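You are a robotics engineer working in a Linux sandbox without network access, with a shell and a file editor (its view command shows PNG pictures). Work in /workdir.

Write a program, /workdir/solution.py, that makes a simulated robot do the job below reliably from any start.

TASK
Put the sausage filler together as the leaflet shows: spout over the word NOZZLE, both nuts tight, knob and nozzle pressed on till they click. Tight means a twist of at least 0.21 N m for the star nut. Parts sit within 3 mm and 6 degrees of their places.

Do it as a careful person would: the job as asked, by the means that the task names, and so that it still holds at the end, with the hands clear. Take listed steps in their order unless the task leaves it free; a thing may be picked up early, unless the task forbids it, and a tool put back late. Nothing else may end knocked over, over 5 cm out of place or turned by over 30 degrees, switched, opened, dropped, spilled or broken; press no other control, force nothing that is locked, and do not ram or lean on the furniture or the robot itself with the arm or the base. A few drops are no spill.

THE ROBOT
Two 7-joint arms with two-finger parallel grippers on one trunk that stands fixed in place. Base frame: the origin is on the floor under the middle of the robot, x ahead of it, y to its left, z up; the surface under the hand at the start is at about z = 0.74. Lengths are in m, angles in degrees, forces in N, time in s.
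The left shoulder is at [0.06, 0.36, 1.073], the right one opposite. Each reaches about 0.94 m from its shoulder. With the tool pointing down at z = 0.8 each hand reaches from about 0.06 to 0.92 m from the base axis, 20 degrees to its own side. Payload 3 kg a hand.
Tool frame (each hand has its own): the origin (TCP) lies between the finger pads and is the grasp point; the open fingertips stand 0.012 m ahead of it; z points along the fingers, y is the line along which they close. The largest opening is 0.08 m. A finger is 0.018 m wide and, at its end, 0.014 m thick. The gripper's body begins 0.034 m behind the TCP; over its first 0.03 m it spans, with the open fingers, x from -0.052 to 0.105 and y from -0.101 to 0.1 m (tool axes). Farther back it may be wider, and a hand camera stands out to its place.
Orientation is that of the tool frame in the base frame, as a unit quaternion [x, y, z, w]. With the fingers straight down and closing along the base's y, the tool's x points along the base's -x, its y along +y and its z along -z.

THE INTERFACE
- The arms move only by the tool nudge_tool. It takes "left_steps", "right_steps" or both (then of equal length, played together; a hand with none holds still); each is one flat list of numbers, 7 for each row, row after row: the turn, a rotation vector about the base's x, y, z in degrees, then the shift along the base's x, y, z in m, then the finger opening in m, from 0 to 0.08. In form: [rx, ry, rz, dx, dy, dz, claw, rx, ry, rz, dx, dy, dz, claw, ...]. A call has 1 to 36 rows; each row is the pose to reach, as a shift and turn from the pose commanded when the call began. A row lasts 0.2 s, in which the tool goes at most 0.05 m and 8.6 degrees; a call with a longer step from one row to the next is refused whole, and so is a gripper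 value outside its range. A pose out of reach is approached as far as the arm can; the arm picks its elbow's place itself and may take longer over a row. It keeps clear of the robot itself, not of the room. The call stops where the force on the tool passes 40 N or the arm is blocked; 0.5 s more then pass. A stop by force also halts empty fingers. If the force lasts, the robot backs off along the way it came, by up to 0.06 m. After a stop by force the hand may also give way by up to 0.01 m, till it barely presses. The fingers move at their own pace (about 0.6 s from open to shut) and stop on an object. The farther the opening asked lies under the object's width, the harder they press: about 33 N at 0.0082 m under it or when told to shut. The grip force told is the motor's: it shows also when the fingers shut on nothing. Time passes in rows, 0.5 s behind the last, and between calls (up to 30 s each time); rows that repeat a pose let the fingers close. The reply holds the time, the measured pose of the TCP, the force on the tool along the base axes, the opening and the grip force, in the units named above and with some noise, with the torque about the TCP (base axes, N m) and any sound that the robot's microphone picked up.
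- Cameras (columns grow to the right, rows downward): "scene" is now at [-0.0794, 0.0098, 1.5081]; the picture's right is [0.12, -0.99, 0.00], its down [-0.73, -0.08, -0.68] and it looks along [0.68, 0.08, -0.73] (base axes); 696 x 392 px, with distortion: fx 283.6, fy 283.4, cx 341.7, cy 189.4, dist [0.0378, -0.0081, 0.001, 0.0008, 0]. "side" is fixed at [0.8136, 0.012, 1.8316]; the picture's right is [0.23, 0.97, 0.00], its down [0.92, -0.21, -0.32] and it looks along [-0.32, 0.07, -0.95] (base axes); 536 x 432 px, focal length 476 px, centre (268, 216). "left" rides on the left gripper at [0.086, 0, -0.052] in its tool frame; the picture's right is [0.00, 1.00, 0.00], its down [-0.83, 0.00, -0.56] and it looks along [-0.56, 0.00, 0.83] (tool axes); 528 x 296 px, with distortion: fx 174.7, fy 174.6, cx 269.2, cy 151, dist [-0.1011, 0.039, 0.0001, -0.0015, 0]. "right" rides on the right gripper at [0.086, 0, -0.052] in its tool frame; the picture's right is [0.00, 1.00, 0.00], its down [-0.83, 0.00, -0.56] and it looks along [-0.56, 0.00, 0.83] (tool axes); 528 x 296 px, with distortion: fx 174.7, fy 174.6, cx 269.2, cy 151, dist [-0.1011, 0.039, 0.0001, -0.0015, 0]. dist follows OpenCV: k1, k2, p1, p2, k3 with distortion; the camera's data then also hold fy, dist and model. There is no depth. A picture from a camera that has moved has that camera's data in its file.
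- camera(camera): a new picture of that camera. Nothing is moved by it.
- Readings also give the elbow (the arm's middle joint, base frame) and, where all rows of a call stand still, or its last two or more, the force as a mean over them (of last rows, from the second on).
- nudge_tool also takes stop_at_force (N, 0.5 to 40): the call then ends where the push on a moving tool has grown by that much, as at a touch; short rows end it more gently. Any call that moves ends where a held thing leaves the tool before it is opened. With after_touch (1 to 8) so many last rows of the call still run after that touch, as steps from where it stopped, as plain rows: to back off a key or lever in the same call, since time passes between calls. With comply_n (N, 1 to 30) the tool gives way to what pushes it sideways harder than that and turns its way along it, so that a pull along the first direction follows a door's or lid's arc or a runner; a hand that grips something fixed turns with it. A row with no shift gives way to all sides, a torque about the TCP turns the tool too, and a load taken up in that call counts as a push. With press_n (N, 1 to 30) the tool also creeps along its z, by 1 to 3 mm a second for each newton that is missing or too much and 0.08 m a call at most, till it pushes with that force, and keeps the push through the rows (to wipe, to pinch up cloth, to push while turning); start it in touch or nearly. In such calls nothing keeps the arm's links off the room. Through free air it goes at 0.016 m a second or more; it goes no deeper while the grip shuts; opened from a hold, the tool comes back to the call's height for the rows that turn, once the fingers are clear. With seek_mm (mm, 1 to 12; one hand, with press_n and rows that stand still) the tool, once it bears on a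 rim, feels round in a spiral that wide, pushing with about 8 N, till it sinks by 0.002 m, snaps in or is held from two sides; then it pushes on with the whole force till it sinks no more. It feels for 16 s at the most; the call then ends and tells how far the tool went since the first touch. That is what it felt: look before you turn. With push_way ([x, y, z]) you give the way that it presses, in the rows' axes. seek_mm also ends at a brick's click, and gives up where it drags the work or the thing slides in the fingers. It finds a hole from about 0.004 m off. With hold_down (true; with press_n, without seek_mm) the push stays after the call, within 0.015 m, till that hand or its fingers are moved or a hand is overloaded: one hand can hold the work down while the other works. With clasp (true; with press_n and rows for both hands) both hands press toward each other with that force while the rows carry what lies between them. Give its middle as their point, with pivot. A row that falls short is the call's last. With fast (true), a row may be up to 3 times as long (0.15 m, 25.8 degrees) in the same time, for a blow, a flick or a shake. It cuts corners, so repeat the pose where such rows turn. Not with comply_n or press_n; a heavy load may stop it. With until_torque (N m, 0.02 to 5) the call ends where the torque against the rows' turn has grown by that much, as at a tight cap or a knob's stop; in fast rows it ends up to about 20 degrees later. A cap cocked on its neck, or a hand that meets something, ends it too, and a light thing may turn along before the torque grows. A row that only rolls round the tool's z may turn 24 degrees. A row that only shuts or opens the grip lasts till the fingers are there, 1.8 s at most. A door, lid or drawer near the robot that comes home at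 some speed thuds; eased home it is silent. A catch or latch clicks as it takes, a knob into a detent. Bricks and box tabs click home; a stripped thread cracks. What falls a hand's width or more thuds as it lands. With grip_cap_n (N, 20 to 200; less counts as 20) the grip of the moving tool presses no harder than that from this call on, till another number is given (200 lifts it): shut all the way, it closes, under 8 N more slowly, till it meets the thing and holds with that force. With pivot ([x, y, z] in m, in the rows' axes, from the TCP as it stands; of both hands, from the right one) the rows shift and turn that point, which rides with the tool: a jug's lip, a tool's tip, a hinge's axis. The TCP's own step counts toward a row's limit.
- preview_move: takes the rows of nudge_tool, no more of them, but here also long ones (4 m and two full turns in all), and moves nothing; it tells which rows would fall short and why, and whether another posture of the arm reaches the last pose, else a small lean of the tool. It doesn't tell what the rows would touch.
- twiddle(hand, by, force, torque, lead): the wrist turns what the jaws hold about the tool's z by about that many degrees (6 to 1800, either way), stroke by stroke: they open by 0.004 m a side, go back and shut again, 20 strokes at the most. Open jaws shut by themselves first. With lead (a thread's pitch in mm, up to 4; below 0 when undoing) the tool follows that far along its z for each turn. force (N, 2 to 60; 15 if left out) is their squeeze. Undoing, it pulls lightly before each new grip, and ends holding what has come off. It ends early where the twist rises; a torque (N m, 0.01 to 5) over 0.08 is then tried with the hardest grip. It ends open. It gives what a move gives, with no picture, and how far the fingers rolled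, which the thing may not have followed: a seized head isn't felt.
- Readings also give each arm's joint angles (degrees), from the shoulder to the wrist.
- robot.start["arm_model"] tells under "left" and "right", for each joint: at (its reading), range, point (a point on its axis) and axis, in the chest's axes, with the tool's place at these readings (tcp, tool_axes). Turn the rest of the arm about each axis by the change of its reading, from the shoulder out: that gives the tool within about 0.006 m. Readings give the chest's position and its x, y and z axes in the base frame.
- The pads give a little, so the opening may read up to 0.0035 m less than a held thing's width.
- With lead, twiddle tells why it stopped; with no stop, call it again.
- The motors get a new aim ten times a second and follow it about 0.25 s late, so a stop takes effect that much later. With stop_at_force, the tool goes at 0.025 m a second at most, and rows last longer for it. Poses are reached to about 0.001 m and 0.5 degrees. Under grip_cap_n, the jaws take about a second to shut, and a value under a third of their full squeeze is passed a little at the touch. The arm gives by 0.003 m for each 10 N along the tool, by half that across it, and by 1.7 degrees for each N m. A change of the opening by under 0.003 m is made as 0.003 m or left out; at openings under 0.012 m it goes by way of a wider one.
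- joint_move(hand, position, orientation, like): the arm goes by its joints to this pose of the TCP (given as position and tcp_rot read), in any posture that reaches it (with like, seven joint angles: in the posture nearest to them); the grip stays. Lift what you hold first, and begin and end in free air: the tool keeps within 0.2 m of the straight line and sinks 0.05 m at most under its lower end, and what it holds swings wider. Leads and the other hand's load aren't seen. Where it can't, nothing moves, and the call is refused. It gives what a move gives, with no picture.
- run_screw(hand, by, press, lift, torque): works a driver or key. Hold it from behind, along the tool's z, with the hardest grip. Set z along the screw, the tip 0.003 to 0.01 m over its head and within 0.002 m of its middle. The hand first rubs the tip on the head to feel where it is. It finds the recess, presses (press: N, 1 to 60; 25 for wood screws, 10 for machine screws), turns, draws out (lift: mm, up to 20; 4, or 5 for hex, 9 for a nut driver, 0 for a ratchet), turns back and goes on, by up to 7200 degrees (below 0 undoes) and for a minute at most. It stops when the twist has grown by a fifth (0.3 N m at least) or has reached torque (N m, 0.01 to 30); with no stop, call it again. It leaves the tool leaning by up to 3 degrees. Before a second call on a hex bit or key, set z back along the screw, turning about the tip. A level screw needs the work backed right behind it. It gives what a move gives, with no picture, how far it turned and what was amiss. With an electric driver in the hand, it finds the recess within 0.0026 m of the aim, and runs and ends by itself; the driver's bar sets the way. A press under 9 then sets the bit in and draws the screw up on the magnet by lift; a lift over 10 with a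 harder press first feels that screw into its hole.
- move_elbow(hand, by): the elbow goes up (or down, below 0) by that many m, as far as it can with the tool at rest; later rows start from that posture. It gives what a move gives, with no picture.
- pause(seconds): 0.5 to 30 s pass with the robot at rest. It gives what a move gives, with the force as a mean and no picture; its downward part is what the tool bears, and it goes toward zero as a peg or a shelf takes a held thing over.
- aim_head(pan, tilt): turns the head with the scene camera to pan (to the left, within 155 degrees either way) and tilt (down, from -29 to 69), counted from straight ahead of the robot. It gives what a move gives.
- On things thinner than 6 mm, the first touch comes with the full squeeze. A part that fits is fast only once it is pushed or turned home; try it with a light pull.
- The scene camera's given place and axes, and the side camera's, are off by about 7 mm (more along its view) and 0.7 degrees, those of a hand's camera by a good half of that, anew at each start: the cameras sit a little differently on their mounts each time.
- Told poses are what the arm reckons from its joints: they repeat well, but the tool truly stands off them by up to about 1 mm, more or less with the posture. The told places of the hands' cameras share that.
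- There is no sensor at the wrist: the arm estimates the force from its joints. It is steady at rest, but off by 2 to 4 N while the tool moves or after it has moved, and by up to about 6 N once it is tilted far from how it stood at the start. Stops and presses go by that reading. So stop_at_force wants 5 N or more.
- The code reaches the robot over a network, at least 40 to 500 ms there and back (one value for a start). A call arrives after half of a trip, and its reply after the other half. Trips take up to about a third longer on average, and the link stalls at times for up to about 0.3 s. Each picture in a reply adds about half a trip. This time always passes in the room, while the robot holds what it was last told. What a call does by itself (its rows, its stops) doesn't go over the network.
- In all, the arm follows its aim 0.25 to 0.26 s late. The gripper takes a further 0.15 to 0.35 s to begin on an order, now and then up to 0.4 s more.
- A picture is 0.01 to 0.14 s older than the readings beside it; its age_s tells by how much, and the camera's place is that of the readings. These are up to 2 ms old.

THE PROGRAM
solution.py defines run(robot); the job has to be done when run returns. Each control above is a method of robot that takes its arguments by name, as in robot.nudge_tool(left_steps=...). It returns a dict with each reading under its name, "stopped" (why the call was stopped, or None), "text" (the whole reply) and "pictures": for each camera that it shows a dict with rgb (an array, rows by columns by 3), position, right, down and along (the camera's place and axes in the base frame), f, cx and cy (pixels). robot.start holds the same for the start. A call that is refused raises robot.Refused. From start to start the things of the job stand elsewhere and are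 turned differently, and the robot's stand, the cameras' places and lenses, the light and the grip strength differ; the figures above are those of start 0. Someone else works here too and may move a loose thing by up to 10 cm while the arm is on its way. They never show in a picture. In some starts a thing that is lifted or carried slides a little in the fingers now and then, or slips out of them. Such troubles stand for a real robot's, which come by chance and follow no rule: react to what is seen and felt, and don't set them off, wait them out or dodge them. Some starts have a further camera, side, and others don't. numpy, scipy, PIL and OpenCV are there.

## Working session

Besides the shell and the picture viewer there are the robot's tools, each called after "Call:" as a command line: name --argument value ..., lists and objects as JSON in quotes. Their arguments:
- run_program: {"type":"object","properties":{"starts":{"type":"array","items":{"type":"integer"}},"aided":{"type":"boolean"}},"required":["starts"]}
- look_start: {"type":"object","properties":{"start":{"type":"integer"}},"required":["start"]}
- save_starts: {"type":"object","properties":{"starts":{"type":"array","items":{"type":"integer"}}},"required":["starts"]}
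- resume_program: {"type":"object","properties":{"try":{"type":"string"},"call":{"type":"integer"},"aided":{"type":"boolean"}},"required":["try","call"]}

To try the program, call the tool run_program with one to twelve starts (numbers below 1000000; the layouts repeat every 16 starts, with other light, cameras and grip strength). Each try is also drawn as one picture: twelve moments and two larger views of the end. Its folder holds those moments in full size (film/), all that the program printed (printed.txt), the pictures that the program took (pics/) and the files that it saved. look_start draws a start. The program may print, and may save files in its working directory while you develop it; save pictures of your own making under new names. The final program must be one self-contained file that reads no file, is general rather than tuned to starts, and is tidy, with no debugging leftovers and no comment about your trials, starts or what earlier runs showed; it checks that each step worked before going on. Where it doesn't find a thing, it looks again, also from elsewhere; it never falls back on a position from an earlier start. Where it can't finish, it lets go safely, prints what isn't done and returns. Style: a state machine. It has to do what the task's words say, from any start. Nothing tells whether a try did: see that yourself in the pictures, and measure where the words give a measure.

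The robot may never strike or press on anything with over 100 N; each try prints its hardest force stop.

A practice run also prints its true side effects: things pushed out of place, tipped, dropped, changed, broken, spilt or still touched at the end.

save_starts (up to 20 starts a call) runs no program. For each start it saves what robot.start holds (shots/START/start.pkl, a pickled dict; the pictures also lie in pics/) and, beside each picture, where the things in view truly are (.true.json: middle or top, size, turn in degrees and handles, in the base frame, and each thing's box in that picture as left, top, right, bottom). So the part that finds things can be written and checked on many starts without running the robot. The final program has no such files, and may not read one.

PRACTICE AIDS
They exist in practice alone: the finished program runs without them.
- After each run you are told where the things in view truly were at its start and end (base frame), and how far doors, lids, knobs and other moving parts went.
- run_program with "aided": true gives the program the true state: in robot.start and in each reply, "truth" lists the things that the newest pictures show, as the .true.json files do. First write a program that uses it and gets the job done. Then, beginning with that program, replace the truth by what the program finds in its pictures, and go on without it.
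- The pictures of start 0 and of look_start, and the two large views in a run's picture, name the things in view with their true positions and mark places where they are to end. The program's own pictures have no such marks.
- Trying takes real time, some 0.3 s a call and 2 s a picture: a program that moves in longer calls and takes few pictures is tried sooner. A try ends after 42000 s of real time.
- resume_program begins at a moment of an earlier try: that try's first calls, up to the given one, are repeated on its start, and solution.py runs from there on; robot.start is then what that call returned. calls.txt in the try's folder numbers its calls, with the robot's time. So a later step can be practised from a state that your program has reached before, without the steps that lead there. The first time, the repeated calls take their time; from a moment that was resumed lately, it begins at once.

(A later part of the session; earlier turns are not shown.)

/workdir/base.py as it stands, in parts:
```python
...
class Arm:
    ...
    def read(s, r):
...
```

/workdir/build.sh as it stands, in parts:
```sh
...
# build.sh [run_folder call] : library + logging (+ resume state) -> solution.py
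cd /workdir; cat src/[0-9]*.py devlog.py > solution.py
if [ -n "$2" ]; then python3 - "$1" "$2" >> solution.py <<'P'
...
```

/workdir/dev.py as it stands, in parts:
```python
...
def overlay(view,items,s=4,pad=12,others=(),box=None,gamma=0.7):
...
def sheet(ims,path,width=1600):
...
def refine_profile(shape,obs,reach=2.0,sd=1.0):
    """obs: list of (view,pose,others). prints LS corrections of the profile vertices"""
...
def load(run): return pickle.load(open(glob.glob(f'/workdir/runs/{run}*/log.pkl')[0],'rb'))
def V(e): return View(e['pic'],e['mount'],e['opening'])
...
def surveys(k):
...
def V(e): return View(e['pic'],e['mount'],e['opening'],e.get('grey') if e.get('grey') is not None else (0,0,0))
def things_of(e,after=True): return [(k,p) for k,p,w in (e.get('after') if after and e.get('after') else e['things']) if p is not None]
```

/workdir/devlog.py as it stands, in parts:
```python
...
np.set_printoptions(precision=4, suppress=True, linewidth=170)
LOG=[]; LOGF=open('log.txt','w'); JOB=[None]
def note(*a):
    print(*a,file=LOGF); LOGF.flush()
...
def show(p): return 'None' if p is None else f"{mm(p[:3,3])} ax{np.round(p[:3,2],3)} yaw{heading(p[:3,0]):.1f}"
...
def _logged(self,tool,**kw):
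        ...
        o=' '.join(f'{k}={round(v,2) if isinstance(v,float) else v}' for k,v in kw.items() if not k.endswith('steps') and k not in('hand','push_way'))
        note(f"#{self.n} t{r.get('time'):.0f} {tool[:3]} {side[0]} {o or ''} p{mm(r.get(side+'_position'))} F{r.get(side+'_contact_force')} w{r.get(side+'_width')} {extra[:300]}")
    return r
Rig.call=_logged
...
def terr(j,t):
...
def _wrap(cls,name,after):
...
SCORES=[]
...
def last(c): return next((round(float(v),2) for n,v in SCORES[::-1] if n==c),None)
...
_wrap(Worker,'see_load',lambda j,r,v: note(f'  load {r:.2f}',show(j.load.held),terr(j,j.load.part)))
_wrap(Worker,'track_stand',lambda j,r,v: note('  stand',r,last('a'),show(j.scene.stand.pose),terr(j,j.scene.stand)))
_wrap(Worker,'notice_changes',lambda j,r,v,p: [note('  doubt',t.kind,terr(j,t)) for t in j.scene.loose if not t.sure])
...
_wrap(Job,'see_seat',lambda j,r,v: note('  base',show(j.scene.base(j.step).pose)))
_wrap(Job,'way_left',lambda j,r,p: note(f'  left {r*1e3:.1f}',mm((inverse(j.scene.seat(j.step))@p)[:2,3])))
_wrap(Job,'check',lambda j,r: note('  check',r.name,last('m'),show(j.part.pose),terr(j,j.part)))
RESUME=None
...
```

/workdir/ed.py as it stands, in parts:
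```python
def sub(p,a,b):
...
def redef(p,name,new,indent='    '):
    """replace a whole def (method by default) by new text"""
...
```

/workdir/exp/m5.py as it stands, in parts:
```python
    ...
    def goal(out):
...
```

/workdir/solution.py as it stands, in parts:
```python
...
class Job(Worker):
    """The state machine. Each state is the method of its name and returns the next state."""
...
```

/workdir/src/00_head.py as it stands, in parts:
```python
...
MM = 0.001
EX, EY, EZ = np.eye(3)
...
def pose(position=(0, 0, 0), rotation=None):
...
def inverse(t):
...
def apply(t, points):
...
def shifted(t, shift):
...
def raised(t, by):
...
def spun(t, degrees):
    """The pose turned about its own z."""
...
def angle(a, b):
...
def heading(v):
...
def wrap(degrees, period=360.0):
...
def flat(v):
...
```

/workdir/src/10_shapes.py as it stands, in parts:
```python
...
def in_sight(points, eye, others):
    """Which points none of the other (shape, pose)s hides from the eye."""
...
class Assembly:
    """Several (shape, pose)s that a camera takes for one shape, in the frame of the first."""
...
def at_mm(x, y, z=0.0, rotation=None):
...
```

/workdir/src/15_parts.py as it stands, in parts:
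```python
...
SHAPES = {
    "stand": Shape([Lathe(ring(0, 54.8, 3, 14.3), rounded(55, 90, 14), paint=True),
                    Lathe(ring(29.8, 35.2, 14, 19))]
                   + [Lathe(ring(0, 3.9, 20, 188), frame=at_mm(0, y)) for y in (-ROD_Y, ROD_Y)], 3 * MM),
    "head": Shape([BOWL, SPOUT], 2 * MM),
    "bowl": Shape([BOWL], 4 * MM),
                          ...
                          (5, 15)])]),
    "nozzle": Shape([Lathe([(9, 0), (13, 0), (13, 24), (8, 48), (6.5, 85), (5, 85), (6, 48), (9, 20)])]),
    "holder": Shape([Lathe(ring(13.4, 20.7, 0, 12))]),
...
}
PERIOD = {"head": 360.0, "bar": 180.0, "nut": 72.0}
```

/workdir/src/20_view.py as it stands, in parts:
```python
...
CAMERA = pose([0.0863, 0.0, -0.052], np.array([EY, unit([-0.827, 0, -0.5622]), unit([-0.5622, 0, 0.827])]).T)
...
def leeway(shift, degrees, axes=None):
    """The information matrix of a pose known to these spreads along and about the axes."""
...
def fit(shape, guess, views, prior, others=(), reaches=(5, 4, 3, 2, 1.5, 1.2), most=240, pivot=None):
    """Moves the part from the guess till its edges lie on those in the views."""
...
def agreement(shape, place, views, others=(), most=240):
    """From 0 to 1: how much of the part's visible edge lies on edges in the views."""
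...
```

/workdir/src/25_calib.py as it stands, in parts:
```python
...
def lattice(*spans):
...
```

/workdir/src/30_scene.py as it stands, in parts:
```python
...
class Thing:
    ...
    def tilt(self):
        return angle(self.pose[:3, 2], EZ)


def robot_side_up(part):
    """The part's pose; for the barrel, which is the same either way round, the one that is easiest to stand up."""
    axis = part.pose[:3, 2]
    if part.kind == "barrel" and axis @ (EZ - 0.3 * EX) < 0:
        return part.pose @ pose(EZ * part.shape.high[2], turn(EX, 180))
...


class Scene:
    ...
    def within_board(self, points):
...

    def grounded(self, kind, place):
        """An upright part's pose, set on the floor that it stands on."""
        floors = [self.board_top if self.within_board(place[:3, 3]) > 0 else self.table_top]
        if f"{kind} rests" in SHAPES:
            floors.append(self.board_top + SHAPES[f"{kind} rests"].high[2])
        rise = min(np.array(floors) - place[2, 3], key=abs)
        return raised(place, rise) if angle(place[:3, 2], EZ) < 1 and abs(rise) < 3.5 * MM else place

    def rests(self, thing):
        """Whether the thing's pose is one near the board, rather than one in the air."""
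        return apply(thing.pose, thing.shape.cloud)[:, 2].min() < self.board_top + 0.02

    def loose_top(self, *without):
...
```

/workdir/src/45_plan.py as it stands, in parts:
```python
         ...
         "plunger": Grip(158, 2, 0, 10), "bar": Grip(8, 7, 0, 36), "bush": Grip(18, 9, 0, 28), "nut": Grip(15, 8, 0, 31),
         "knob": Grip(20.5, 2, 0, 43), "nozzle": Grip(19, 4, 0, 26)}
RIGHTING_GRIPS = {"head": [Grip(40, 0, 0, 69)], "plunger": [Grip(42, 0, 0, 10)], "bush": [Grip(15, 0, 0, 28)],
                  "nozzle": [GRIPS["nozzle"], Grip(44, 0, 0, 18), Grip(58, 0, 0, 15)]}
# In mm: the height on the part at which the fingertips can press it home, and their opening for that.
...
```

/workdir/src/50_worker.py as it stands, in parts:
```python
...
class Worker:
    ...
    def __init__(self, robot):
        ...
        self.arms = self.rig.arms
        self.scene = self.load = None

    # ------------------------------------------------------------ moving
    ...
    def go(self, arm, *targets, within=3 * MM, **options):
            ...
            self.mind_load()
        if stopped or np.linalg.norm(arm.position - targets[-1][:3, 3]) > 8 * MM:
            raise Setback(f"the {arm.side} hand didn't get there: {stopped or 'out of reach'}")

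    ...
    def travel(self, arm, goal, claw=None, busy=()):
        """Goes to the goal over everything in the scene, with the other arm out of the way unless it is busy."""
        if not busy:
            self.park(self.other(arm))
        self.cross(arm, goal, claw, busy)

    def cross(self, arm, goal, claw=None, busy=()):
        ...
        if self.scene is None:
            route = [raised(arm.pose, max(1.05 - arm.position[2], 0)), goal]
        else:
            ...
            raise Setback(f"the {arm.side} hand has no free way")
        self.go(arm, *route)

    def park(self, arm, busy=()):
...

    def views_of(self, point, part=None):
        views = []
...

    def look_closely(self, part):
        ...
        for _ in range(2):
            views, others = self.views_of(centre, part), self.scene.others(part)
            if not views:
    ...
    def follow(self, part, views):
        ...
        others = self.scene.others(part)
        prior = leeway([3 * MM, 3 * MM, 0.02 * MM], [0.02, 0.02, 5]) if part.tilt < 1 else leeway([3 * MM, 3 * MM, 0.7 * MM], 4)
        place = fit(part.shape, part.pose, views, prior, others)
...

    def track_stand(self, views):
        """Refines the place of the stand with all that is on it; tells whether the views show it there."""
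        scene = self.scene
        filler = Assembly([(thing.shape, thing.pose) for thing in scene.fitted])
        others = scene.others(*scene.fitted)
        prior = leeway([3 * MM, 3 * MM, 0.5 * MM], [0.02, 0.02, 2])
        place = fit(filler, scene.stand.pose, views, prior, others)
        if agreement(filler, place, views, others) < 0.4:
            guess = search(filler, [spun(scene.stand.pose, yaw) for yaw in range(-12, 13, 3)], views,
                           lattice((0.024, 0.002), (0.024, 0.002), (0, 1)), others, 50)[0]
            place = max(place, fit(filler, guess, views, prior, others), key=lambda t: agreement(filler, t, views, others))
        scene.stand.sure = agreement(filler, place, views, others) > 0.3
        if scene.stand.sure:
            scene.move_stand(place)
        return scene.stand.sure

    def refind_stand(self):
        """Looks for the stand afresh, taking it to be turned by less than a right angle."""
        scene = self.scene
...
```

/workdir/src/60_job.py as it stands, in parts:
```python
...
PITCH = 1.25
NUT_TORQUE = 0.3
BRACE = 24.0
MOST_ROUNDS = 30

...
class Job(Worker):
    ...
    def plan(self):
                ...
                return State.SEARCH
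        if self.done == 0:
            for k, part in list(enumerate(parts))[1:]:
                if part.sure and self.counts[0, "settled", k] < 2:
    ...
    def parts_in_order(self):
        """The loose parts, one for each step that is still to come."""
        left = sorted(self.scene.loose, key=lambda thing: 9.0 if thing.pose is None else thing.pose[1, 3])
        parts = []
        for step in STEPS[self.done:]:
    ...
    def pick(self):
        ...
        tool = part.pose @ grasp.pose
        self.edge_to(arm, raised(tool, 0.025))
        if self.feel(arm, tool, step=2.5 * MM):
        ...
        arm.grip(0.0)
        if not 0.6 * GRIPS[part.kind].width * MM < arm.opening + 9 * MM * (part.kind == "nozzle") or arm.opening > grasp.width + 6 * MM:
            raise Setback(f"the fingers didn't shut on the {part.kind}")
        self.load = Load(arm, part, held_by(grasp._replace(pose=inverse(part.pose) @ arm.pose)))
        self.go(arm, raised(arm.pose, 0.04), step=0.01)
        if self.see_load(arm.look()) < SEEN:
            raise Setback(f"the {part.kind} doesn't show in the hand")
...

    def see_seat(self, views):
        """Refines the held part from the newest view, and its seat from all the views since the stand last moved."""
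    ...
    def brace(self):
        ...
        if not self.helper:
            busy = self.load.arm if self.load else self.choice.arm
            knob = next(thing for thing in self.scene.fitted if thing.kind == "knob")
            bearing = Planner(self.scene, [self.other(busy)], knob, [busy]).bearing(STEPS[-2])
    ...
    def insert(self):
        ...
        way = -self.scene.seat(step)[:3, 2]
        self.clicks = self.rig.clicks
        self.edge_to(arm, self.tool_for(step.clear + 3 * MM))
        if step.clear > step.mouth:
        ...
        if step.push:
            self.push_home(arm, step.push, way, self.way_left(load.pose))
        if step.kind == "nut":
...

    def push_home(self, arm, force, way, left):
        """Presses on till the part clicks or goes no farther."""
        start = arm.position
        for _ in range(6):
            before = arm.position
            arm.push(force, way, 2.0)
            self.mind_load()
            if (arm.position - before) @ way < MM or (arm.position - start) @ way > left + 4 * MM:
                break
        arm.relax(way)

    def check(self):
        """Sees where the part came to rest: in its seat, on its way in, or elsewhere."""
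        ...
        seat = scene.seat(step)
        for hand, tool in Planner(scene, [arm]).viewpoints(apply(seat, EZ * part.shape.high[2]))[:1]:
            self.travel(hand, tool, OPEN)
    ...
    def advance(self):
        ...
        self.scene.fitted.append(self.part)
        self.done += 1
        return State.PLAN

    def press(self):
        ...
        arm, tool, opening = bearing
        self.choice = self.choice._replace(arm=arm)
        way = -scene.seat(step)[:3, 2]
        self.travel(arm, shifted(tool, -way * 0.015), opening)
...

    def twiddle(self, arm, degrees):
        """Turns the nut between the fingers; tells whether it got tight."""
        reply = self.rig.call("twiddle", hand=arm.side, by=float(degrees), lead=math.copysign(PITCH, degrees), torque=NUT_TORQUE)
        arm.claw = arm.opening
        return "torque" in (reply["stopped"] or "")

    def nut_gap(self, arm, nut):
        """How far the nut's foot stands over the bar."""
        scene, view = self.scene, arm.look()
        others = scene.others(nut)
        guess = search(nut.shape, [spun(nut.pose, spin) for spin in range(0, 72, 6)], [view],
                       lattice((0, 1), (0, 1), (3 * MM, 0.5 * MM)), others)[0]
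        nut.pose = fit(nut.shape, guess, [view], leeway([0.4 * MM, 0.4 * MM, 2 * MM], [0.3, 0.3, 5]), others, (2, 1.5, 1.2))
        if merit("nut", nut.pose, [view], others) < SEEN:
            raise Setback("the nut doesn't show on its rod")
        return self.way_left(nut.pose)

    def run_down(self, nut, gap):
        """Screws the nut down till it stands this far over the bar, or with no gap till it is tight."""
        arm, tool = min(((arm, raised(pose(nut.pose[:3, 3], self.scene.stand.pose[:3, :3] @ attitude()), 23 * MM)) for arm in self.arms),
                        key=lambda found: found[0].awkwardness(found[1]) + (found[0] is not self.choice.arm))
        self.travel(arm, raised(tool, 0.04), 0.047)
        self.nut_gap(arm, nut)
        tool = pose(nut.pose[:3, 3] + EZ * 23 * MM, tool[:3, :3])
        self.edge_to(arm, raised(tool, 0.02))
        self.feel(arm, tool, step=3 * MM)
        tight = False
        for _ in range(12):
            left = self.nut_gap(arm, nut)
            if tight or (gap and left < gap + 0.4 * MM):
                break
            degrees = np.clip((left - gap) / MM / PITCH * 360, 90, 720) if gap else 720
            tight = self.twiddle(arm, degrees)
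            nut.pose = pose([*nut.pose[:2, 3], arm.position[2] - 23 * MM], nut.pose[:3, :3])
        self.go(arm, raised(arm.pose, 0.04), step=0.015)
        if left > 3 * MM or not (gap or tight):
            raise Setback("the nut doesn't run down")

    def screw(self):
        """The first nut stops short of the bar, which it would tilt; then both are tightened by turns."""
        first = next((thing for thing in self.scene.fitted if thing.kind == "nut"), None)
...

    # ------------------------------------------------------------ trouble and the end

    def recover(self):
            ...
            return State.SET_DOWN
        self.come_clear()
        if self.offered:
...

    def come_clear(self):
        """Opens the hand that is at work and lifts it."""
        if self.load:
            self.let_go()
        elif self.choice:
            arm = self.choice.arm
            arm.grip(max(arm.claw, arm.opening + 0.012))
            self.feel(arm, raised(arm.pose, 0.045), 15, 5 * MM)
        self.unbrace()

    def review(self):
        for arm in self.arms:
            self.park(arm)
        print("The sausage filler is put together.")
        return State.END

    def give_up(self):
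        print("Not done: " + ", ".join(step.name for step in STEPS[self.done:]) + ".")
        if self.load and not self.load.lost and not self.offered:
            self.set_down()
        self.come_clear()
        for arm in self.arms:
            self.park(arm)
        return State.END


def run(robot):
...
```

```bash
cd /workdir; cat > t27.py <<'P'
exec(open('/workdir/dev.py').read())
S=SHAPES['nozzle']; obs=[]; ims=[]
for run,idx in (('017',(118,119,120)),('018',(0,1,2))):
    L=load(run); vs=[V(L[i]) for i in idx]
    p=resting('nozzle',95,-28.4,(0.4455,-0.243,0.7527))
    p=fit(S,p,vs,leeway([0.003,0.003,1e-5],[0.02,0.02,4]),(),(3,2,1.5,1.2)); print(apply(p,S.middle),heading(p[:3,2]))
    obs+=[(v,p,()) for v in vs]
    if run=='018': ims+=[overlay(v,[(S,p)],s=420) for v in vs]
TP=pickle.load(open('/workdir/tmp/trueposes.pkl','rb'))
for k in range(16):
    vs,st=surveys(k)
    for kind,p,_ in TP[k]:
        if kind=='nozzle' and abs(angle(p[:3,2],EZ)-95)<2:
            m=apply(p,S.middle); p=resting('nozzle',95,heading(p[:3,2]),(*m[:2],0.752 if m[2]>0.757 else 0.74)); nv=nearest(vs,m,3)
            p=fit(S,p,nv,leeway([0.003,0.003,1e-5],[0.02,0.02,4]),(),(3,2,1.5,1.2))
            if agreement(S,p,nv)>0.4: obs+=[(v,p,()) for v in nv[:2]]
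print(len(obs)); refine_profile(S,obs[:6],2.5,2.0); refine_profile(S,obs[6:],1.5,2.0)
sheet(ims,'/workdir/tmp/see.png')
P
python3 t27.py
```

```text
[ 0.4462 -0.2434  0.764 ] -28.809802687035173
[ 0.4471 -0.2441  0.764 ] -28.643386788587783
36
    (8.9?,0.0?) (12.9,0.9) (12.8,21.4) (8.3,46.3) (6.7,85.2) (5.1,85.2) (6.0?,48.0?) (9.0?,20.0?)
    (9.6,0.0) (13.0,-0.1) (12.6,21.5?) (8.2,46.1?) (6.6,85.5) (4.8?,85.4) (6.0?,48.0?) (9.0?,20.0?)
```

View /workdir/tmp/see.png

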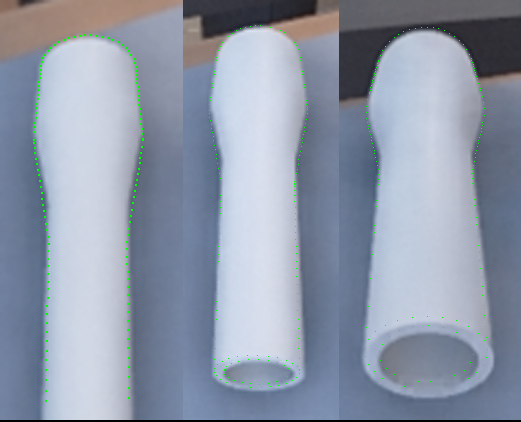

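```bash
cd /workdir; python3 - <<'P'
from ed import *
sub('15','[(9, 0), (13, 0), (13, 24), (8, 48), (6.5, 85), (5, 85), (6, 48), (9, 20)]','[(9.2, 0), (13, 0), (13, 20), (8.2, 45.2), (6.7, 85), (5.1, 85), (6, 45), (9.2, 20)]')
sub('15','''PERIOD = {''','''LYING = {"barrel": 90.0, "nozzle": 95.5}
PERIOD = {''')
# resting moves to the scene module
import re
s=open('src/35_find.py').read(); m=re.search(r'def resting\(.*?\n\n\n',s,re.S); rest=m.group(0); open('src/35_find.py','w').write(s.replace(rest,''))
sub('30','def robot_side_up(part):',rest+'def robot_side_up(part):')
redef('30','grounded','''
    def grounded(self, kind, place):
        """The pose of a part that stands upright or lies at length, set on the floor under it."""
        middle, tilt = apply(place, SHAPES[kind].middle), angle(place[:3, 2], EZ)
        floor = self.board_top if self.within_board(middle) > 0 else self.table_top
        if abs(tilt - LYING.get(kind, -90)) < 4:
            lying = resting(kind, LYING[kind], heading(place[:3, 2]), (*middle[:2], floor))
            return lying if np.linalg.norm(apply(lying, SHAPES[kind].middle) - middle) < 3.5 * MM else place
        floors = [floor] + ([self.board_top + SHAPES[f"{kind} rests"].high[2]] if f"{kind} rests" in SHAPES else [])
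        rise = min(np.array(floors) - place[2, 3], key=abs)
        return raised(place, rise) if tilt < 1 and abs(rise) < 3.5 * MM else place
''')
sub('30','''        return angle(self.pose[:3, 2], EZ)
''','''        return angle(self.pose[:3, 2], EZ)

    @property
    def square(self):
        """Whether it stands or lies as it does on a level floor."""
        return self.tilt < 1 or abs(self.tilt - LYING.get(self.kind, 0)) < 0.5
''')
sub('50','if part.tilt < 1 else leeway([3 * MM, 3 * MM, 0.7 * MM], 4)','if part.square else leeway([3 * MM, 3 * MM, 0.7 * MM], 4)')
sub('45','"nozzle": Grip(19, 4, 0, 26)}','"nozzle": Grip(19.5, 4, 0, 26)}')
sub('45','[GRIPS["nozzle"], Grip(44, 0, 0, 18), Grip(58, 0, 0, 15)]','[GRIPS["nozzle"], Grip(44, 0, 0, 19), Grip(58, 0, 0, 16)]')
redef('45','viewpoints','''
    def viewpoints(self, points, others, count):
        """An arm and up to so many poses from which it sees the points past the others, from different sides."""
        found, chosen, centre = [], [], points.mean(0)
        for arm, distance, tilt, yaw in itertools.product(self.arms, (0.2, 0.26, 0.33), (5, 30), range(0, 360, 30)):
            tool = looking_at(centre, attitude(yaw, tilt), distance)
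            if arm.slack(tool) > 0.015:
                share = in_sight(points, apply(tool, CAMERA[:3, 3]), others).mean()
                found += [(distance * 20 + arm.awkwardness(tool) - 5 * share, arm, tool)] * bool(share > 0.1)
        for _, arm, tool in sorted(found, key=lambda view: view[0]):
            ray = apply(tool, CAMERA[:3, 3]) - centre
            if len(chosen) < count and all(hand is arm and angle(ray, other) > 25 for hand, _, other in chosen):
                if min(self.room(arm.boxes(tool, OPEN))) > 0.03:
                    chosen.append((arm, tool, ray))
        return [(arm, tool) for arm, tool, _ in chosen]
''')
redef('50','views_of','''
    def views_of(self, points, part, count):
        """New views of these points of the part, from different sides."""
        views, points = [], points[::len(points) // 40 + 1]
        for arm, tool in Planner(self.scene, self.arms).viewpoints(points, self.scene.others(part), count):
            self.travel(arm, tool, OPEN)
            views.append(arm.look())
        return views
''')
sub('50','views, others = self.views_of(centre, part), self.scene.others(part)','views, others = self.views_of(centre + lattice((0.01, 0.01), (0.01, 0.01), (0, 1)), part, 3), self.scene.others(part)')
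sub('50','''        self.scene = self.load = None
''','''        self.hand = self.arms[0]
        self.scene = self.load = None
''')
sub('50','''        if not busy:
            self.park(self.other(arm))
''','''        if not busy:
            self.park(self.other(arm))
            self.hand = arm
''')
sub('50','''        self.go(arm, *route)
''','''        self.go(arm, *route[:-1])
        if route[-2][2, 3] > goal[2, 3] + 0.1 * MM:
            self.go(arm, goal, step=0.015)
''')
sub('50','route = [raised(arm.pose, max(1.05 - arm.position[2], 0)), goal]','route = [raised(arm.pose, max(1.05 - arm.position[2], 0)), goal, goal]')
redef('50','track_stand','''
    def track_stand(self, views):
        """Refines the place of the stand with all that is on it; tells whether the views show it there."""
        scene = self.scene
        filler = Assembly([(thing.shape, thing.pose) for thing in scene.fitted])
        others = scene.others(*scene.fitted)
        slid = search(filler, [spun(scene.stand.pose, yaw) for yaw in range(-9, 10, 3)], views,
                      lattice((0.022, 0.002), (0.022, 0.002), (0, 1)), others, 50)[0]
        place, slid = (fit(filler, guess, views, leeway([3 * MM, 3 * MM, 0.3 * MM], [0.02, 0.02, 2]), others)
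                       for guess in (scene.stand.pose, slid))
        score, rival = (agreement(filler, t, views, others) for t in (place, slid))
        if rival > 1.1 * score:
            place, score = slid, rival
        scene.stand.sure = score > 0.3
        if scene.stand.sure:
            scene.move_stand(place)
        return scene.stand.sure
''')
sub('50','''        if stopped or np.linalg.norm(arm.position - targets[-1][:3, 3]) > 8 * MM:
''','''        if stopped and self.scene:
            self.scene.stand.sure = False
        if stopped or np.linalg.norm(arm.position - targets[-1][:3, 3]) > 8 * MM:
''')

# ---- job
sub('60','''NUT_TORQUE = 0.3
BRACE = 24.0
''','''NUT_GRIP, NUT_OPENING = 23 * MM, 47 * MM
STROKE = 108.0
MOST_TWIST = 0.7
BRACE = 29.0
''')
sub('60','''        if self.done == 0:
            for k, part''','''        if self.on_its_way(parts[0].pose):
            self.part, self.offered = parts[0], True
            return State.CHECK
        if self.done == 0:
            for k, part''')
sub('60','''        left = sorted(self.scene.loose, key=lambda thing: 9.0 if thing.pose is None else thing.pose[1, 3])
''','''        left = sorted(self.scene.loose, key=lambda thing: 9.0 if thing.pose is None else thing.pose[1, 3] - self.on_its_way(thing.pose))
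''')
sub('60','''    def see_seat(self, views):''','''    def on_its_way(self, place):
        """Whether a part at this place sits in its seat or squarely on the way into it."""
        step, off = self.step, inverse(self.scene.seat(self.step)) @ place
        return bool(flat(off[:3, 3]) < 5 * MM and -5 * MM < off[2, 3] < step.clear + 2 * MM and angle(off[:3, 2], EZ) < 10
                    and (step.kind != "head" or abs(heading(off[:3, 0])) < 4))

    def see_seat(self, views):''')
sub('60','''        if not 0.6 * GRIPS[part.kind].width * MM < arm.opening + 9 * MM * (part.kind == "nozzle") or arm.opening > grasp.width + 6 * MM:
            raise Setback(f"the fingers didn't shut on the {part.kind}")
        self.load = Load(arm, part, held_by(grasp._replace(pose=inverse(part.pose) @ arm.pose)))
        self.go(arm, raised(arm.pose, 0.04), step=0.01)
''','''        if not 0.4 * grasp.width < arm.opening < grasp.width + 6 * MM:
            raise Setback(f"the fingers didn't shut on the {part.kind}")
        self.load = Load(arm, part, held_by(grasp._replace(pose=inverse(part.pose) @ arm.pose)))
        if self.feel(arm, raised(arm.pose, 0.04), 11, 5 * MM):
            self.go(arm, tool, step=5 * MM)
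            self.let_go()
            raise Setback(f"the {part.kind} doesn't come up")
''')
sub('60','busy = self.load.arm if self.load else self.choice.arm\n','busy = self.hand\n')
redef('60','push_home','''
    def push_home(self, arm, force, way, left):
        """Presses on till the part clicks or goes no farther."""
        start, clicks = arm.position, self.rig.clicks
        for _ in range(10):
            before = arm.position
            arm.push(force, way, 2.0 if left > 0.02 else 1.0)
            self.mind_load()
            if self.rig.clicks > clicks or (arm.position - before) @ way < 0.7 * MM or (arm.position - start) @ way > left + 5 * MM:
                break
        arm.relax(way)
''')
redef('60','check','''
    def locate(self, step, part, views):
        """The part's place on its way into its seat, or where the hand left it, and how well it shows there."""
        seat, others = self.scene.seat(step), self.scene.others(part)

        def shown(place):
            if part.kind == "plunger":
                return 0.6 * agreement(part.shape, place, views, others)
            return merit(part.kind, place, views, others, 0.5)

        spins = range(0, 72, 9) if step.kind == "nut" else [0]
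        guesses = [spun(shifted(seat, seat[:3, 2] * out), spin) for out in np.arange(0, step.clear + MM, 2 * MM) for spin in spins]
        prior = leeway([MM, MM, 2 * MM], [2, 2, 4], seat[:3, :3])
        places = [fit(part.shape, guess, views, prior, others, (3, 2, 1.5, 1.2)) for guess in (max(guesses, key=shown), part.pose)]
        return max(((place, shown(place)) for place in places), key=lambda found: found[1])

    def check(self):
        """Sees where the part came to rest: in its seat, on its way in, or elsewhere."""
        step, part, scene = self.step, self.part, self.scene
        views = [self.hand.look()]
        self.unbrace()
        views += self.views_of(apply(scene.seat(step), part.shape.cloud), part, 2)
        if not self.track_stand(views):
            return State.PLAN
        place, score = self.locate(step, part, views)
        part.sure = score > SEEN
        if part.sure:
            part.pose = place
        if not (part.sure and self.on_its_way(place)):
            return State.PLAN
        if step.kind == "nut":
            return State.SCREW
        seat = scene.seat(step)
        off = inverse(seat) @ place
        clicked = self.rig.clicks > self.clicks
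        home = off[2, 3] < 2 * HOME and clicked if step.kind in ("knob", "nozzle") else off[2, 3] < HOME and angle(off[:3, 2], EZ) < 4
        if not home:
            if self.tally("presses") <= 3:
                return State.PRESS
            if off[2, 3] > 3 * MM or angle(off[:3, 2], EZ) > 6:
                return State.GIVE_UP
        part.pose = spun(seat @ pose(off[:3, 3] * (1, 1, 0) * (step.base == "stand")), heading(off[:3, 0]))
        return self.advance()
''')
sub('60','''        self.done += 1
''','''        self.done, self.clicks = self.done + 1, self.rig.clicks
''')
sub('60','''        self.clicks = self.rig.clicks
        self.edge_to''','''        self.edge_to''')
sub('60','''        self.choice = self.choice._replace(arm=arm)
''','')
s=open('src/60_job.py').read()
a=s.index('    def twiddle(self'); b=s.index('    # ------------------------------------------------------------ trouble')
s=s[:a]+'''    def twiddle(self, arm, degrees):
        self.rig.call("twiddle", hand=arm.side, by=float(degrees), lead=PITCH)
        arm.claw = arm.opening

    def see_nut(self, arm, nut):
        """How far the nut's foot stands over the bar, and how the nut is turned on the stand."""
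        scene, view = self.scene, arm.look()
        others = scene.others(nut)
        guess = search(nut.shape, [spun(nut.pose, spin) for spin in range(0, 72, 6)], [view],
                       lattice((MM, MM), (MM, MM), (3 * MM, 0.5 * MM)), others)[0]
        nut.pose = fit(nut.shape, guess, [view], leeway([0.4 * MM, 0.4 * MM, 2 * MM], [0.3, 0.3, 5]), others, (2, 1.5, 1.2))
        if merit("nut", nut.pose, [view], others) < 0.7 * SEEN or not self.track_stand([view]):
            raise Setback("the nut doesn't show on its rod")
        return self.way_left(nut.pose), heading((inverse(scene.stand.pose) @ nut.pose)[:3, 0])

    def stroke_start(self, arm, nut):
        """The pose on the nut from which a stroke keeps the fingers away from the plunger's rod."""
        return pose(nut.pose[:3, 3] + EZ * NUT_GRIP, self.scene.stand.pose[:3, :3] @ attitude(STROKE / 2 - 90 * arm.sign))

    def reach_round(self, nut):
        """Brings the open fingers round the nut; gives the arm."""
        arm = min(self.arms, key=lambda arm: arm.awkwardness(self.stroke_start(arm, nut)) + (arm is not self.hand))
        self.travel(arm, raised(self.stroke_start(arm, nut), 0.04), NUT_OPENING)
        self.see_nut(arm, nut)
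        self.edge_to(arm, raised(self.stroke_start(arm, nut), 0.02))
        self.edge_to(arm, self.stroke_start(arm, nut))
        return arm

    def run_down(self, nut):
        """Screws the nut down till it stands just over the bar."""
        arm = self.reach_round(nut)
        for _ in range(8):
            left = self.see_nut(arm, nut)[0]
            if left < MM:
                return self.go(arm, raised(arm.pose, 0.04), step=0.015)
            self.go(arm, self.stroke_start(arm, nut), claw=NUT_OPENING)
            self.twiddle(arm, np.clip((left / MM - 0.6) / PITCH * 360, 90, 720))
            nut.pose = pose([*nut.pose[:2, 3], arm.position[2] - NUT_GRIP], nut.pose[:3, :3])
        raise Setback("the nut doesn't run down")

    def tighten(self, nut):
        """Gives the nut a few strokes with the hardest grip, as long as it follows them; tells whether it turned at all."""
        arm = self.reach_round(nut)
        spin, strokes = self.see_nut(arm, nut)[1], 0
        while strokes < 3:
            start, before = self.stroke_start(arm, nut), spin
            self.go(arm, start, within=0.5 * MM, claw=NUT_OPENING)
            arm.grip(0.0)
            stopped = arm.move(raised(spun(start, STROKE), -PITCH * MM * STROKE / 360), spin=6, until_torque=MOST_TWIST)
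            arm.grip(NUT_OPENING)
            left, spin = self.see_nut(arm, nut)
            if stopped or abs(wrap(spin - before, PERIOD["nut"])) < 10:
                if left > 1.5 * MM:
                    raise Setback("the nut jams over the bar")
                break
            strokes += 1
        self.go(arm, raised(arm.pose, 0.04), step=0.015)
        return strokes > 0

    def screw(self):
        """The first nut stops short of the bar, which it would tilt; then both are tightened by turns till neither gives."""
        self.run_down(self.part)
        nuts = [thing for thing in self.scene.fitted if thing.kind == "nut"] + [self.part]
        if len(nuts) == 1:
            return self.advance()
        firm = 0
        for nut in nuts * 7:
            firm = 0 if self.tighten(nut) else firm + 1
            if firm == 2:
                return self.advance()
        return State.GIVE_UP

'''+s[b:]
open('src/60_job.py','w').write(s)
redef('60','come_clear','''
    def come_clear(self):
        """Opens the hand that is at work and lifts it."""
        if self.load:
            self.let_go()
        else:
            self.hand.grip(max(self.hand.claw, self.hand.opening + 0.012))
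            self.feel(self.hand, raised(self.hand.pose, 0.045), 15, 5 * MM)
        self.unbrace()
''')
redef('60','review','''
    def review(self):
        """With the hands clear, sees that the parts on the outside are still in their seats."""
        scene = self.scene
        views = self.views_of(np.vstack([apply(thing.pose, thing.shape.cloud) for thing in scene.fitted[-5:]]), None, 3)
        self.track_stand(views)
        amiss = []
        for step, part in list(zip(STEPS, scene.fitted[1:]))[-4:]:
            place, score = self.locate(step, part, views)
            if score < 0.7 * SEEN or np.linalg.norm(place[:3, 3] - scene.seat(step)[:3, 3]) > 4 * MM:
                amiss.append(step.name)
        for arm in self.arms:
            self.park(arm)
        print("Not seen in place: " + ", ".join(amiss) + "." if amiss else "The sausage filler is put together.")
        return State.END
''')
sub('devlog.py',"_wrap(Job,'check',lambda j,r: note('  check',r.name,last('m'),show(j.part.pose),terr(j,j.part)))",
"""_wrap(Job,'check',lambda j,r: note('  check',r.name,terr(j,j.part)))
_wrap(Job,'locate',lambda j,r,s,p,v: note(f'  locate {p.kind} {r[1]:.2f} off',show(inverse(j.scene.seat(s))@r[0]),len(v)))
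_wrap(Job,'see_nut',lambda j,r,a,n: note(f'  nut gap {r[0]*1e3:.1f} spin {r[1]%72:.0f}'))""")
sub('devlog.py',"_wrap(Job,'way_left',lambda j,r,p: note(","_wrap(Job,'way_left',lambda j,r,p: j.step.kind=='nut' and not j.load or note(")
sub('devlog.py',"note('  stand',r,last('a'),show","note('  stand',r,[round(float(v),2) for n,v in SCORES[-2:]],show")
P
python3 t27.py; ./build.sh
```

```text
[ 0.4474 -0.244   0.7637] -28.51385657382142
[ 0.4473 -0.2441  0.7637] -28.498019384590688
36
    (9.2?,0.0?) (13.0,0.1) (13.0,19.5) (8.4,43.2) (6.9,85.3) (5.2,85.2) (6.0?,45.0?) (9.2?,20.0?)
    (9.8,0.0) (12.9,-0.2) (13.0,19.4?) (8.3,43.6?) (6.7,85.5) (4.9?,85.4) (6.0?,45.0?) (9.2?,20.0?)
```

Call:
run_program --starts '[0,1]' --aided true

```text
start 0: the program ran to its end; ended at 533 s after 315 calls; force stops 0; side effects: none; picture: runs/021_start0/film.png
truly, at the start (base frame, m): outlet head middle [0.599, 0.25, 0.775], turned -90.0 degrees; sealing ring middle [0.445, 0.25, 0.762], turned -90.0 degrees; filler barrel middle [0.562, 0.452, 0.804], turned 8.0 degrees; plunger middle [0.673, 0.441, 0.835], turned -85.0 degrees; cross bar middle [0.62, -0.25, 0.772], turned -90.0 degrees; guide bush middle [0.455, 0.078, 0.762], turned 57.0 degrees; star nut middle [0.598, -0.121, 0.763], turned -30.0 degrees; star nut middle [0.471, -0.075, 0.763], turned -2.0 degrees; plunger knob middle [0.614, -0.391, 0.767], turned 55.0 degrees; filling nozzle middle [0.445, -0.245, 0.763], turned -27.0 degrees; filler stand middle [0.595, 0.03, 0.846], turned -90.0 degrees; grey chopping board middle [0.535, 0.03, 0.753], turned -90.0 degrees; leaflet middle [0.839, -0.001, 0.873], turned -87.0 degrees
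truly, at the end (base frame, m): outlet head middle [0.584, 0.029, 0.791], turned -87.0 degrees; sealing ring middle [0.595, 0.029, 0.804], turned -141.0 degrees; filler barrel middle [0.595, 0.03, 0.859], turned -34.0 degrees; plunger middle [0.595, 0.03, 0.891], turned -133.0 degrees; cross bar middle [0.595, 0.03, 0.918], turned -90.0 degrees; guide bush middle [0.594, 0.03, 0.924], turned 54.0 degrees; star nut middle [0.598, -0.121, 0.763], turned -30.0 degrees; star nut middle [0.471, -0.075, 0.763], turned -2.0 degrees; plunger knob middle [0.614, -0.391, 0.767], turned 55.0 degrees; filling nozzle middle [0.447, -0.243, 0.762], turned 43.0 degrees; pepper pot middle [0.505, -0.655, 0.773], turned -90.0 degrees; salt pot middle [0.505, -0.735, 0.773], turned -90.0 degrees
check: the left hand didn't get there: out of reach
check: the left hand didn't get there: out of reach
check: the left hand didn't get there: out of reach
check: the left hand didn't get there: out of reach
check: the left hand didn't get there: out of reach
check: the left hand didn't get there: out of reach
check: the left hand didn't get there: out of reach
check: the left hand didn't get there: out of reach
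check: the left hand didn't get there: out of reach
check: the left hand didn't get there: out of reach
check: the left hand didn't get there: out of reach
Not done: guide bush, right star nut, left star nut, knob, nozzle.

start 1: the program ran to its end; ended at 539 s after 319 calls; force stops 0; side effects: none; picture: runs/021_start1/film.png
truly, at the start (base frame, m): outlet head middle [0.649, 0.25, 0.775], turned -90.0 degrees; sealing ring middle [0.495, 0.25, 0.762], turned -90.0 degrees; filler barrel middle [0.463, 0.087, 0.804], turned 97.0 degrees; plunger middle [0.484, 0.322, 0.835], turned -4.0 degrees; cross bar middle [0.67, -0.25, 0.772], turned -90.0 degrees; guide bush middle [0.719, -0.117, 0.762], turned -142.0 degrees; star nut middle [0.736, -0.216, 0.763], turned -168.0 degrees; star nut middle [0.532, -0.02, 0.763], turned -106.0 degrees; plunger knob middle [0.513, -0.377, 0.767], turned 0.0 degrees; filling nozzle middle [0.521, -0.114, 0.763], turned -34.0 degrees; filler stand middle [0.645, 0.03, 0.846], turned -90.0 degrees; grey chopping board middle [0.585, 0.03, 0.753], turned -90.0 degrees; leaflet middle [0.904, 0.034, 0.873], turned -95.0 degrees; pepper pot middle [0.555, -0.655, 0.773], turned -90.0 degrees
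truly, at the end (base frame, m): outlet head middle [0.635, 0.029, 0.791], turned -87.0 degrees; sealing ring middle [0.646, 0.031, 0.804], turned -87.0 degrees; filler barrel middle [0.646, 0.029, 0.859], turned 101.0 degrees; plunger middle [0.646, 0.029, 0.891], turned -36.0 degrees; cross bar middle [0.645, 0.03, 0.918], turned -90.0 degrees; guide bush middle [0.645, 0.029, 0.924], turned -67.0 degrees; star nut middle [0.736, -0.216, 0.763], turned -168.0 degrees; star nut middle [0.532, -0.02, 0.763], turned -106.0 degrees; plunger knob middle [0.513, -0.377, 0.767], turned 0.0 degrees; filling nozzle middle [0.522, -0.112, 0.763], turned 36.0 degrees; pepper pot middle [0.555, -0.655, 0.773], turned -90.0 degrees
check: the left hand has no free way
check: the left hand has no free way
check: the left hand has no free way
check: the left hand has no free way
check: the left hand has no free way
check: the left hand has no free way
check: the left hand has no free way
check: the left hand has no free way
check: the left hand has no free way
check: the left hand has no free way
check: the left hand has no free way
Not done: guide bush, right star nut, left star nut, knob, nozzle.
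```

```bash
cd /workdir; grep -n -m1 -B9 -A6 "SETBACK" runs/021_start0/log.txt | cut -c1-260; grep -E "locate|check " runs/021_start*/log.txt | cut -c12-150; grep -n -m1 -B4 -A6 "SETBACK" runs/021_start1/log.txt | cut -c1-200
```

```text
432-#255 t462 nud l  p[593.6  28.8 939.9] F[1.4, -0.7, 1.6] w0.0271 
433-#256 camera left [79]
434-  load 0.62 [-0.9 -0.1 26.1] ax[ 0.022  0.007 -1.   ] yaw120.2 err[ 1. -0.  0.] tilt1/0
435-#257 t465 nud l  p[593.8  28.7 939.8] F[1.2, -0.9, 0.7] w0.0409 
436-#258 t468 nud l stop_at_force=12 p[594.1  28.7 984.4] F[0.5, 0.5, -1.5] w0.0409 
437-== CHECK step5 bush
438-#259 camera left [80]
439-#260 t470 nud l  p[ 593.7   10.4 1034.9] F[0.3, 0.2, -2.4] w0.0799 left hand out of reach, approached as far as the arm can: row 8 (row 8: joint 1 at its end (1 is at the shoulder); short by 0.006 m and 7.0 degrees)
440-#261 t471 nud l  p[ 593.5   10.1 1035. ] F[0.3, 0.1, -2.4] w0.0799 left hand out of reach, approached as far as the arm can: row 1 (row 1: joint 1 at its end (1 is at the shoulder); short by 0.006 m and 6.0 degrees)
441:!! SETBACK the left hand didn't get there: out of reach
442-== RECOVER step5 bush
443-#262 t473 nud l  p[ 593.5   10.1 1035. ] F[0.3, 0.1, -2.4] w0.0799 
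444-#263 t474 nud l stop_at_force=15 p[ 594.5   11.2 1045.6] F[0.1, -0.1, -1.7] w0.0799 left hand out of reach, approached as far as the arm can: row 3 (row 3: joint 1 at its end (1 is at the shoulder); short by 0.005 m and 0.0 degrees)
445-== CHECK step5 bush
446-#264 camera left [81]
447-#265 t476 nud l  p[ 594.5   11.2 1045.7] F[0.1, -0.1, -1.7] w0.0799 left hand out of reach, approached as far as the arm can: row 3 (row 3: joint 1 at its end (1 is at the shoulder); short by 0.006 m and 6.0 degrees)
art0/log.txt:  locate head 0.35 off [ 0.1 -0.5 -0.6] ax[-0.012 -0.008  1.   ] yaw0.8 3
art0/log.txt:  check PLAN err[1. 0. 1.] tilt0/90
art0/log.txt:  locate ring 0.37 off [0.3 0.6 0.2] ax[-0.002  0.006  1.   ] yaw-0.4 3
art0/log.txt:  check PLAN err[-0. -0.  1.] tilt0/0
art0/log.txt:  locate barrel 0.23 off [ 0.2  0.1 -0.9] ax[ 0.001 -0.005  1.   ] yaw-0.0 3
art0/log.txt:  check PLAN err[ 0. -1.  1.] tilt0/0
art0/log.txt:  locate plunger 0.32 off [-0.9  1.   0.8] ax[ 0.013 -0.013  1.   ] yaw0.4 3
art0/log.txt:  check PLAN err[ 0.  0. -1.] tilt0/1
art0/log.txt:  locate bar 0.28 off [-0.6  0.4 -0.6] ax[ 0.018 -0.004  1.   ] yaw-0.4 3
art0/log.txt:  check PLAN err[-0. -1. -1.] tilt0/0
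art1/log.txt:  locate head 0.35 off [ 0.6 -0.4 -1.4] ax[-0.007  0.004  1.   ] yaw1.5 3
art1/log.txt:  check PLAN err[ 1. -1.  2.] tilt0/90
art1/log.txt:  locate ring 0.30 off [0.5 0.5 5.9] ax[0.019 0.007 1.   ] yaw0.3 3
art1/log.txt:  check PRESS err[ 0. -1.  7.] tilt1/0
art1/log.txt:  locate ring 0.41 off [-0.3  1.2  2.7] ax[ 0.033 -0.035  0.999] yaw0.5 3
art1/log.txt:  check PRESS err[-0. -1.  4.] tilt3/0
art1/log.txt:  locate ring 0.40 off [-0.8  1.4  2.8] ax[ 0.027 -0.025  0.999] yaw0.8 3
art1/log.txt:  check PRESS err[-1. -1.  4.] tilt2/0
art1/log.txt:  locate ring 0.43 off [-0.6  1.3  2.5] ax[ 0.01 -0.01  1.  ] yaw0.2 3
art1/log.txt:  check PLAN err[ 0. -2.  2.] tilt0/0
art1/log.txt:  locate barrel 0.20 off [ 0.5  0.1 -0.7] ax[-0.003 -0.012  1.   ] yaw-0.2 3
art1/log.txt:  check PLAN err[ 0. -0.  1.] tilt0/0
art1/log.txt:  locate plunger 0.30 off [0.2 0.8 0.1] ax[ 0.002 -0.003  1.   ] yaw0.0 3
art1/log.txt:  check PLAN err[-0. -1.  0.] tilt0/0
art1/log.txt:  locate bar 0.27 off [-0.   0.9  0.7] ax[0.009 0.005 1.   ] yaw0.3 3
art1/log.txt:  check PLAN err[ 0. -1.  0.] tilt0/0
479-#283 t482 nud r stop_at_force=12 p[644.5  28.8 985.7] F[-0.2, 0.6, -0.5] w0.0397 
480-== CHECK step5 bush
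481-#284 camera right [92]
482-#285 t487 nud r  p[ 349.5 -501.5 1099.9] F[-0.2, 0.5, 0.6] w0.0397 
483:!! SETBACK the left hand has no free way
484-== RECOVER step5 bush
485-#286 t489 nud l  p[ 350.6  500.5 1099.7] F[1.1, 0.9, 1.1] w0.08 
486-#287 t491 nud l stop_at_force=15 p[ 350.4  501.  1144.8] F[2.3, 2.7, 0.0] w0.08 
487-== CHECK step5 bush
488-#288 camera left [93]
489-!! SETBACK the left hand has no free way
```

```bash
cd /workdir; python3 -c "
import pickle;S=pickle.load(open('shots/0/start.pkl','rb'));m=S['arm_model']['left']
for k,v in m.items(): print(k,v)
print(S['arm_model']['right']['range'])"; grep -n -B14 -m1 "locate ring" runs/021_start1/log.txt | grep camera; grep -E "^#260|^#254" runs/021_start0/calls.txt; python3 - <<'P'
exec(open('/workdir/dev.py').read())
import re
t=open('runs/021_start1/log.txt').read(); i=t.index('locate ring'); idx=[int(x) for x in re.findall(r'camera \w+ \[(\d+)\]',t[:i])[-3:]]
L=load('021_start1'); ims=[]
for k in idx:
    e=L[k]; v=V(e); T=things_of(L[idx[-1]]); h=[p for a,p in T if a=='head'][0]
    ims.append(overlay(v,[(SHAPES['head'],h),(SHAPES['ring'],h@at_mm(0,0,33.5))],s=420))
sheet(ims,'/workdir/tmp/see.png')
P
```

```text
at [18.21, -5.92, 4.76, 127.26, 0.6, 58.72, 22.63]
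range [[-164.0, 164.0], [-99.0, 99.0], [-164.0, 164.0], [6.0, 174.0], [-164.0, 164.0], [-33.0, 179.0], [-209.0, 119.0]]
point [[0.06, 0.36, 0.0], [0.06, 0.36, 0.0], [0.0291, 0.3702, 0.3143], [0.1046, 0.3381, 0.3228], [0.4465, 0.1946, 0.1934], [0.4465, 0.1946, 0.1934], [0.5276, 0.1607, 0.0863]]
axis [[0.0, 0.0, -1.0], [0.3125, 0.9499, 0.0], [0.0979, -0.0322, -0.9947], [0.3898, 0.9209, 0.0085], [-0.7881, 0.3288, 0.5204], [0.3848, 0.923, -0.0005], [0.0015, -0.0001, 1.0]]
slides [False, False, False, False, False, False, False]
tcp [0.5275, 0.1607, -0.0137]
tool_axes [[-1.0, 0.0, 0.0015], [0.0, 1.0, 0.0001], [-0.0015, 0.0001, -1.0]]
[[-164.0, 164.0], [-99.0, 99.0], [-164.0, 164.0], [6.0, 174.0], [-164.0, 164.0], [-33.0, 179.0], [-209.0, 119.0]]
184-#112 camera left [38]
190-#116 camera left [39]
192-#118 camera left [40]
195-#121 camera left [41]
```

View /workdir/tmp/see.png

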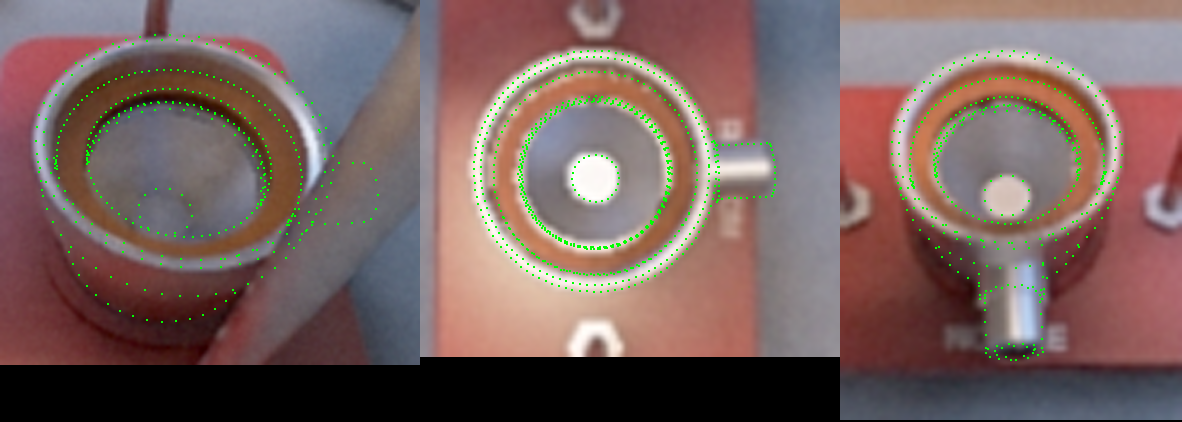

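```bash
cd /workdir; python3 - <<'P'
from ed import *
sub('15','(8.2, 45.2), (6.7, 85), (5.1, 85), (6, 45)','(8.3, 43), (6.8, 85.2), (5.1, 85.2), (6, 43)')
sub('15','(13, 20), (8.3','(13, 19.4), (8.3')
sub('devlog.py',"""w{r.get(side+'_width')} {extra[:300]}")""","""w{r.get(side+'_width')} {extra[:300]}")
        print(self.n,side[0],np.round(r.get(side+'_position'),3),np.round(r.get(side+'_joint angles')).astype(int),np.round(r.get(side+'_elbow'),2),file=JF)""")
sub('devlog.py',"JOB=[None]\n","JOB=[None]; JF=open('joints.txt','w',buffering=1)\n")
P
grep -n "== PLAN" runs/021_start0/log.txt; n=$(grep "== PLAN step5" runs/021_start0/log.txt | head -1 | awk '{print $NF}'); ./build.sh 021_start0 $n; cat >> solution.py <<'P'
def _stop(self): return State.END
Job.recover=_stop
P
```

```text
46:== PLAN step0 after call 29
57:== PLAN step0 after call 37
121:== PLAN step1 after call 74
182:== PLAN step2 after call 109
245:== PLAN step3 after call 145
314:== PLAN step4 after call 186
379:== PLAN step5 after call 225
```

Call:
resume_program --try "021_start0" --call 225

```text
start 0: the program ran to its end; ended at 475 s after 38 calls; force stops 0; side effects: none; picture: runs/022_start0/film.png
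truly, at the start (base frame, m): outlet head middle [0.599, 0.25, 0.775], turned -90.0 degrees; sealing ring middle [0.445, 0.25, 0.762], turned -90.0 degrees; filler barrel middle [0.562, 0.452, 0.804], turned 8.0 degrees; plunger middle [0.673, 0.441, 0.835], turned -85.0 degrees; cross bar middle [0.62, -0.25, 0.772], turned -90.0 degrees; guide bush middle [0.455, 0.078, 0.762], turned 57.0 degrees; star nut middle [0.598, -0.121, 0.763], turned -30.0 degrees; star nut middle [0.471, -0.075, 0.763], turned -2.0 degrees; plunger knob middle [0.614, -0.391, 0.767], turned 55.0 degrees; filling nozzle middle [0.445, -0.245, 0.763], turned -27.0 degrees; filler stand middle [0.595, 0.03, 0.846], turned -90.0 degrees; grey chopping board middle [0.535, 0.03, 0.753], turned -90.0 degrees; leaflet middle [0.839, -0.001, 0.873], turned -87.0 degrees
truly, at the end (base frame, m): outlet head middle [0.584, 0.029, 0.791], turned -87.0 degrees; sealing ring middle [0.595, 0.029, 0.804], turned -141.0 degrees; filler barrel middle [0.595, 0.03, 0.859], turned -34.0 degrees; plunger middle [0.595, 0.03, 0.891], turned -132.0 degrees; cross bar middle [0.595, 0.03, 0.918], turned -90.0 degrees; guide bush middle [0.595, 0.03, 0.924], turned 55.0 degrees; star nut middle [0.598, -0.121, 0.763], turned -30.0 degrees; star nut middle [0.471, -0.075, 0.763], turned -2.0 degrees; plunger knob middle [0.614, -0.391, 0.767], turned 55.0 degrees; filling nozzle middle [0.447, -0.243, 0.762], turned 43.0 degrees; filler stand middle [0.595, 0.03, 0.846], turned -90.0 degrees; grey chopping board middle [0.535, 0.03, 0.753], turned -90.0 degrees; leaflet middle [0.839, -0.001, 0.873], turned -87.0 degrees; pepper pot middle [0.505, -0.655, 0.773], turned -90.0 degrees; salt pot middle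 [0.505, -0.735, 0.773], turned -90.0 degrees
check: the left hand didn't get there: out of reach
```

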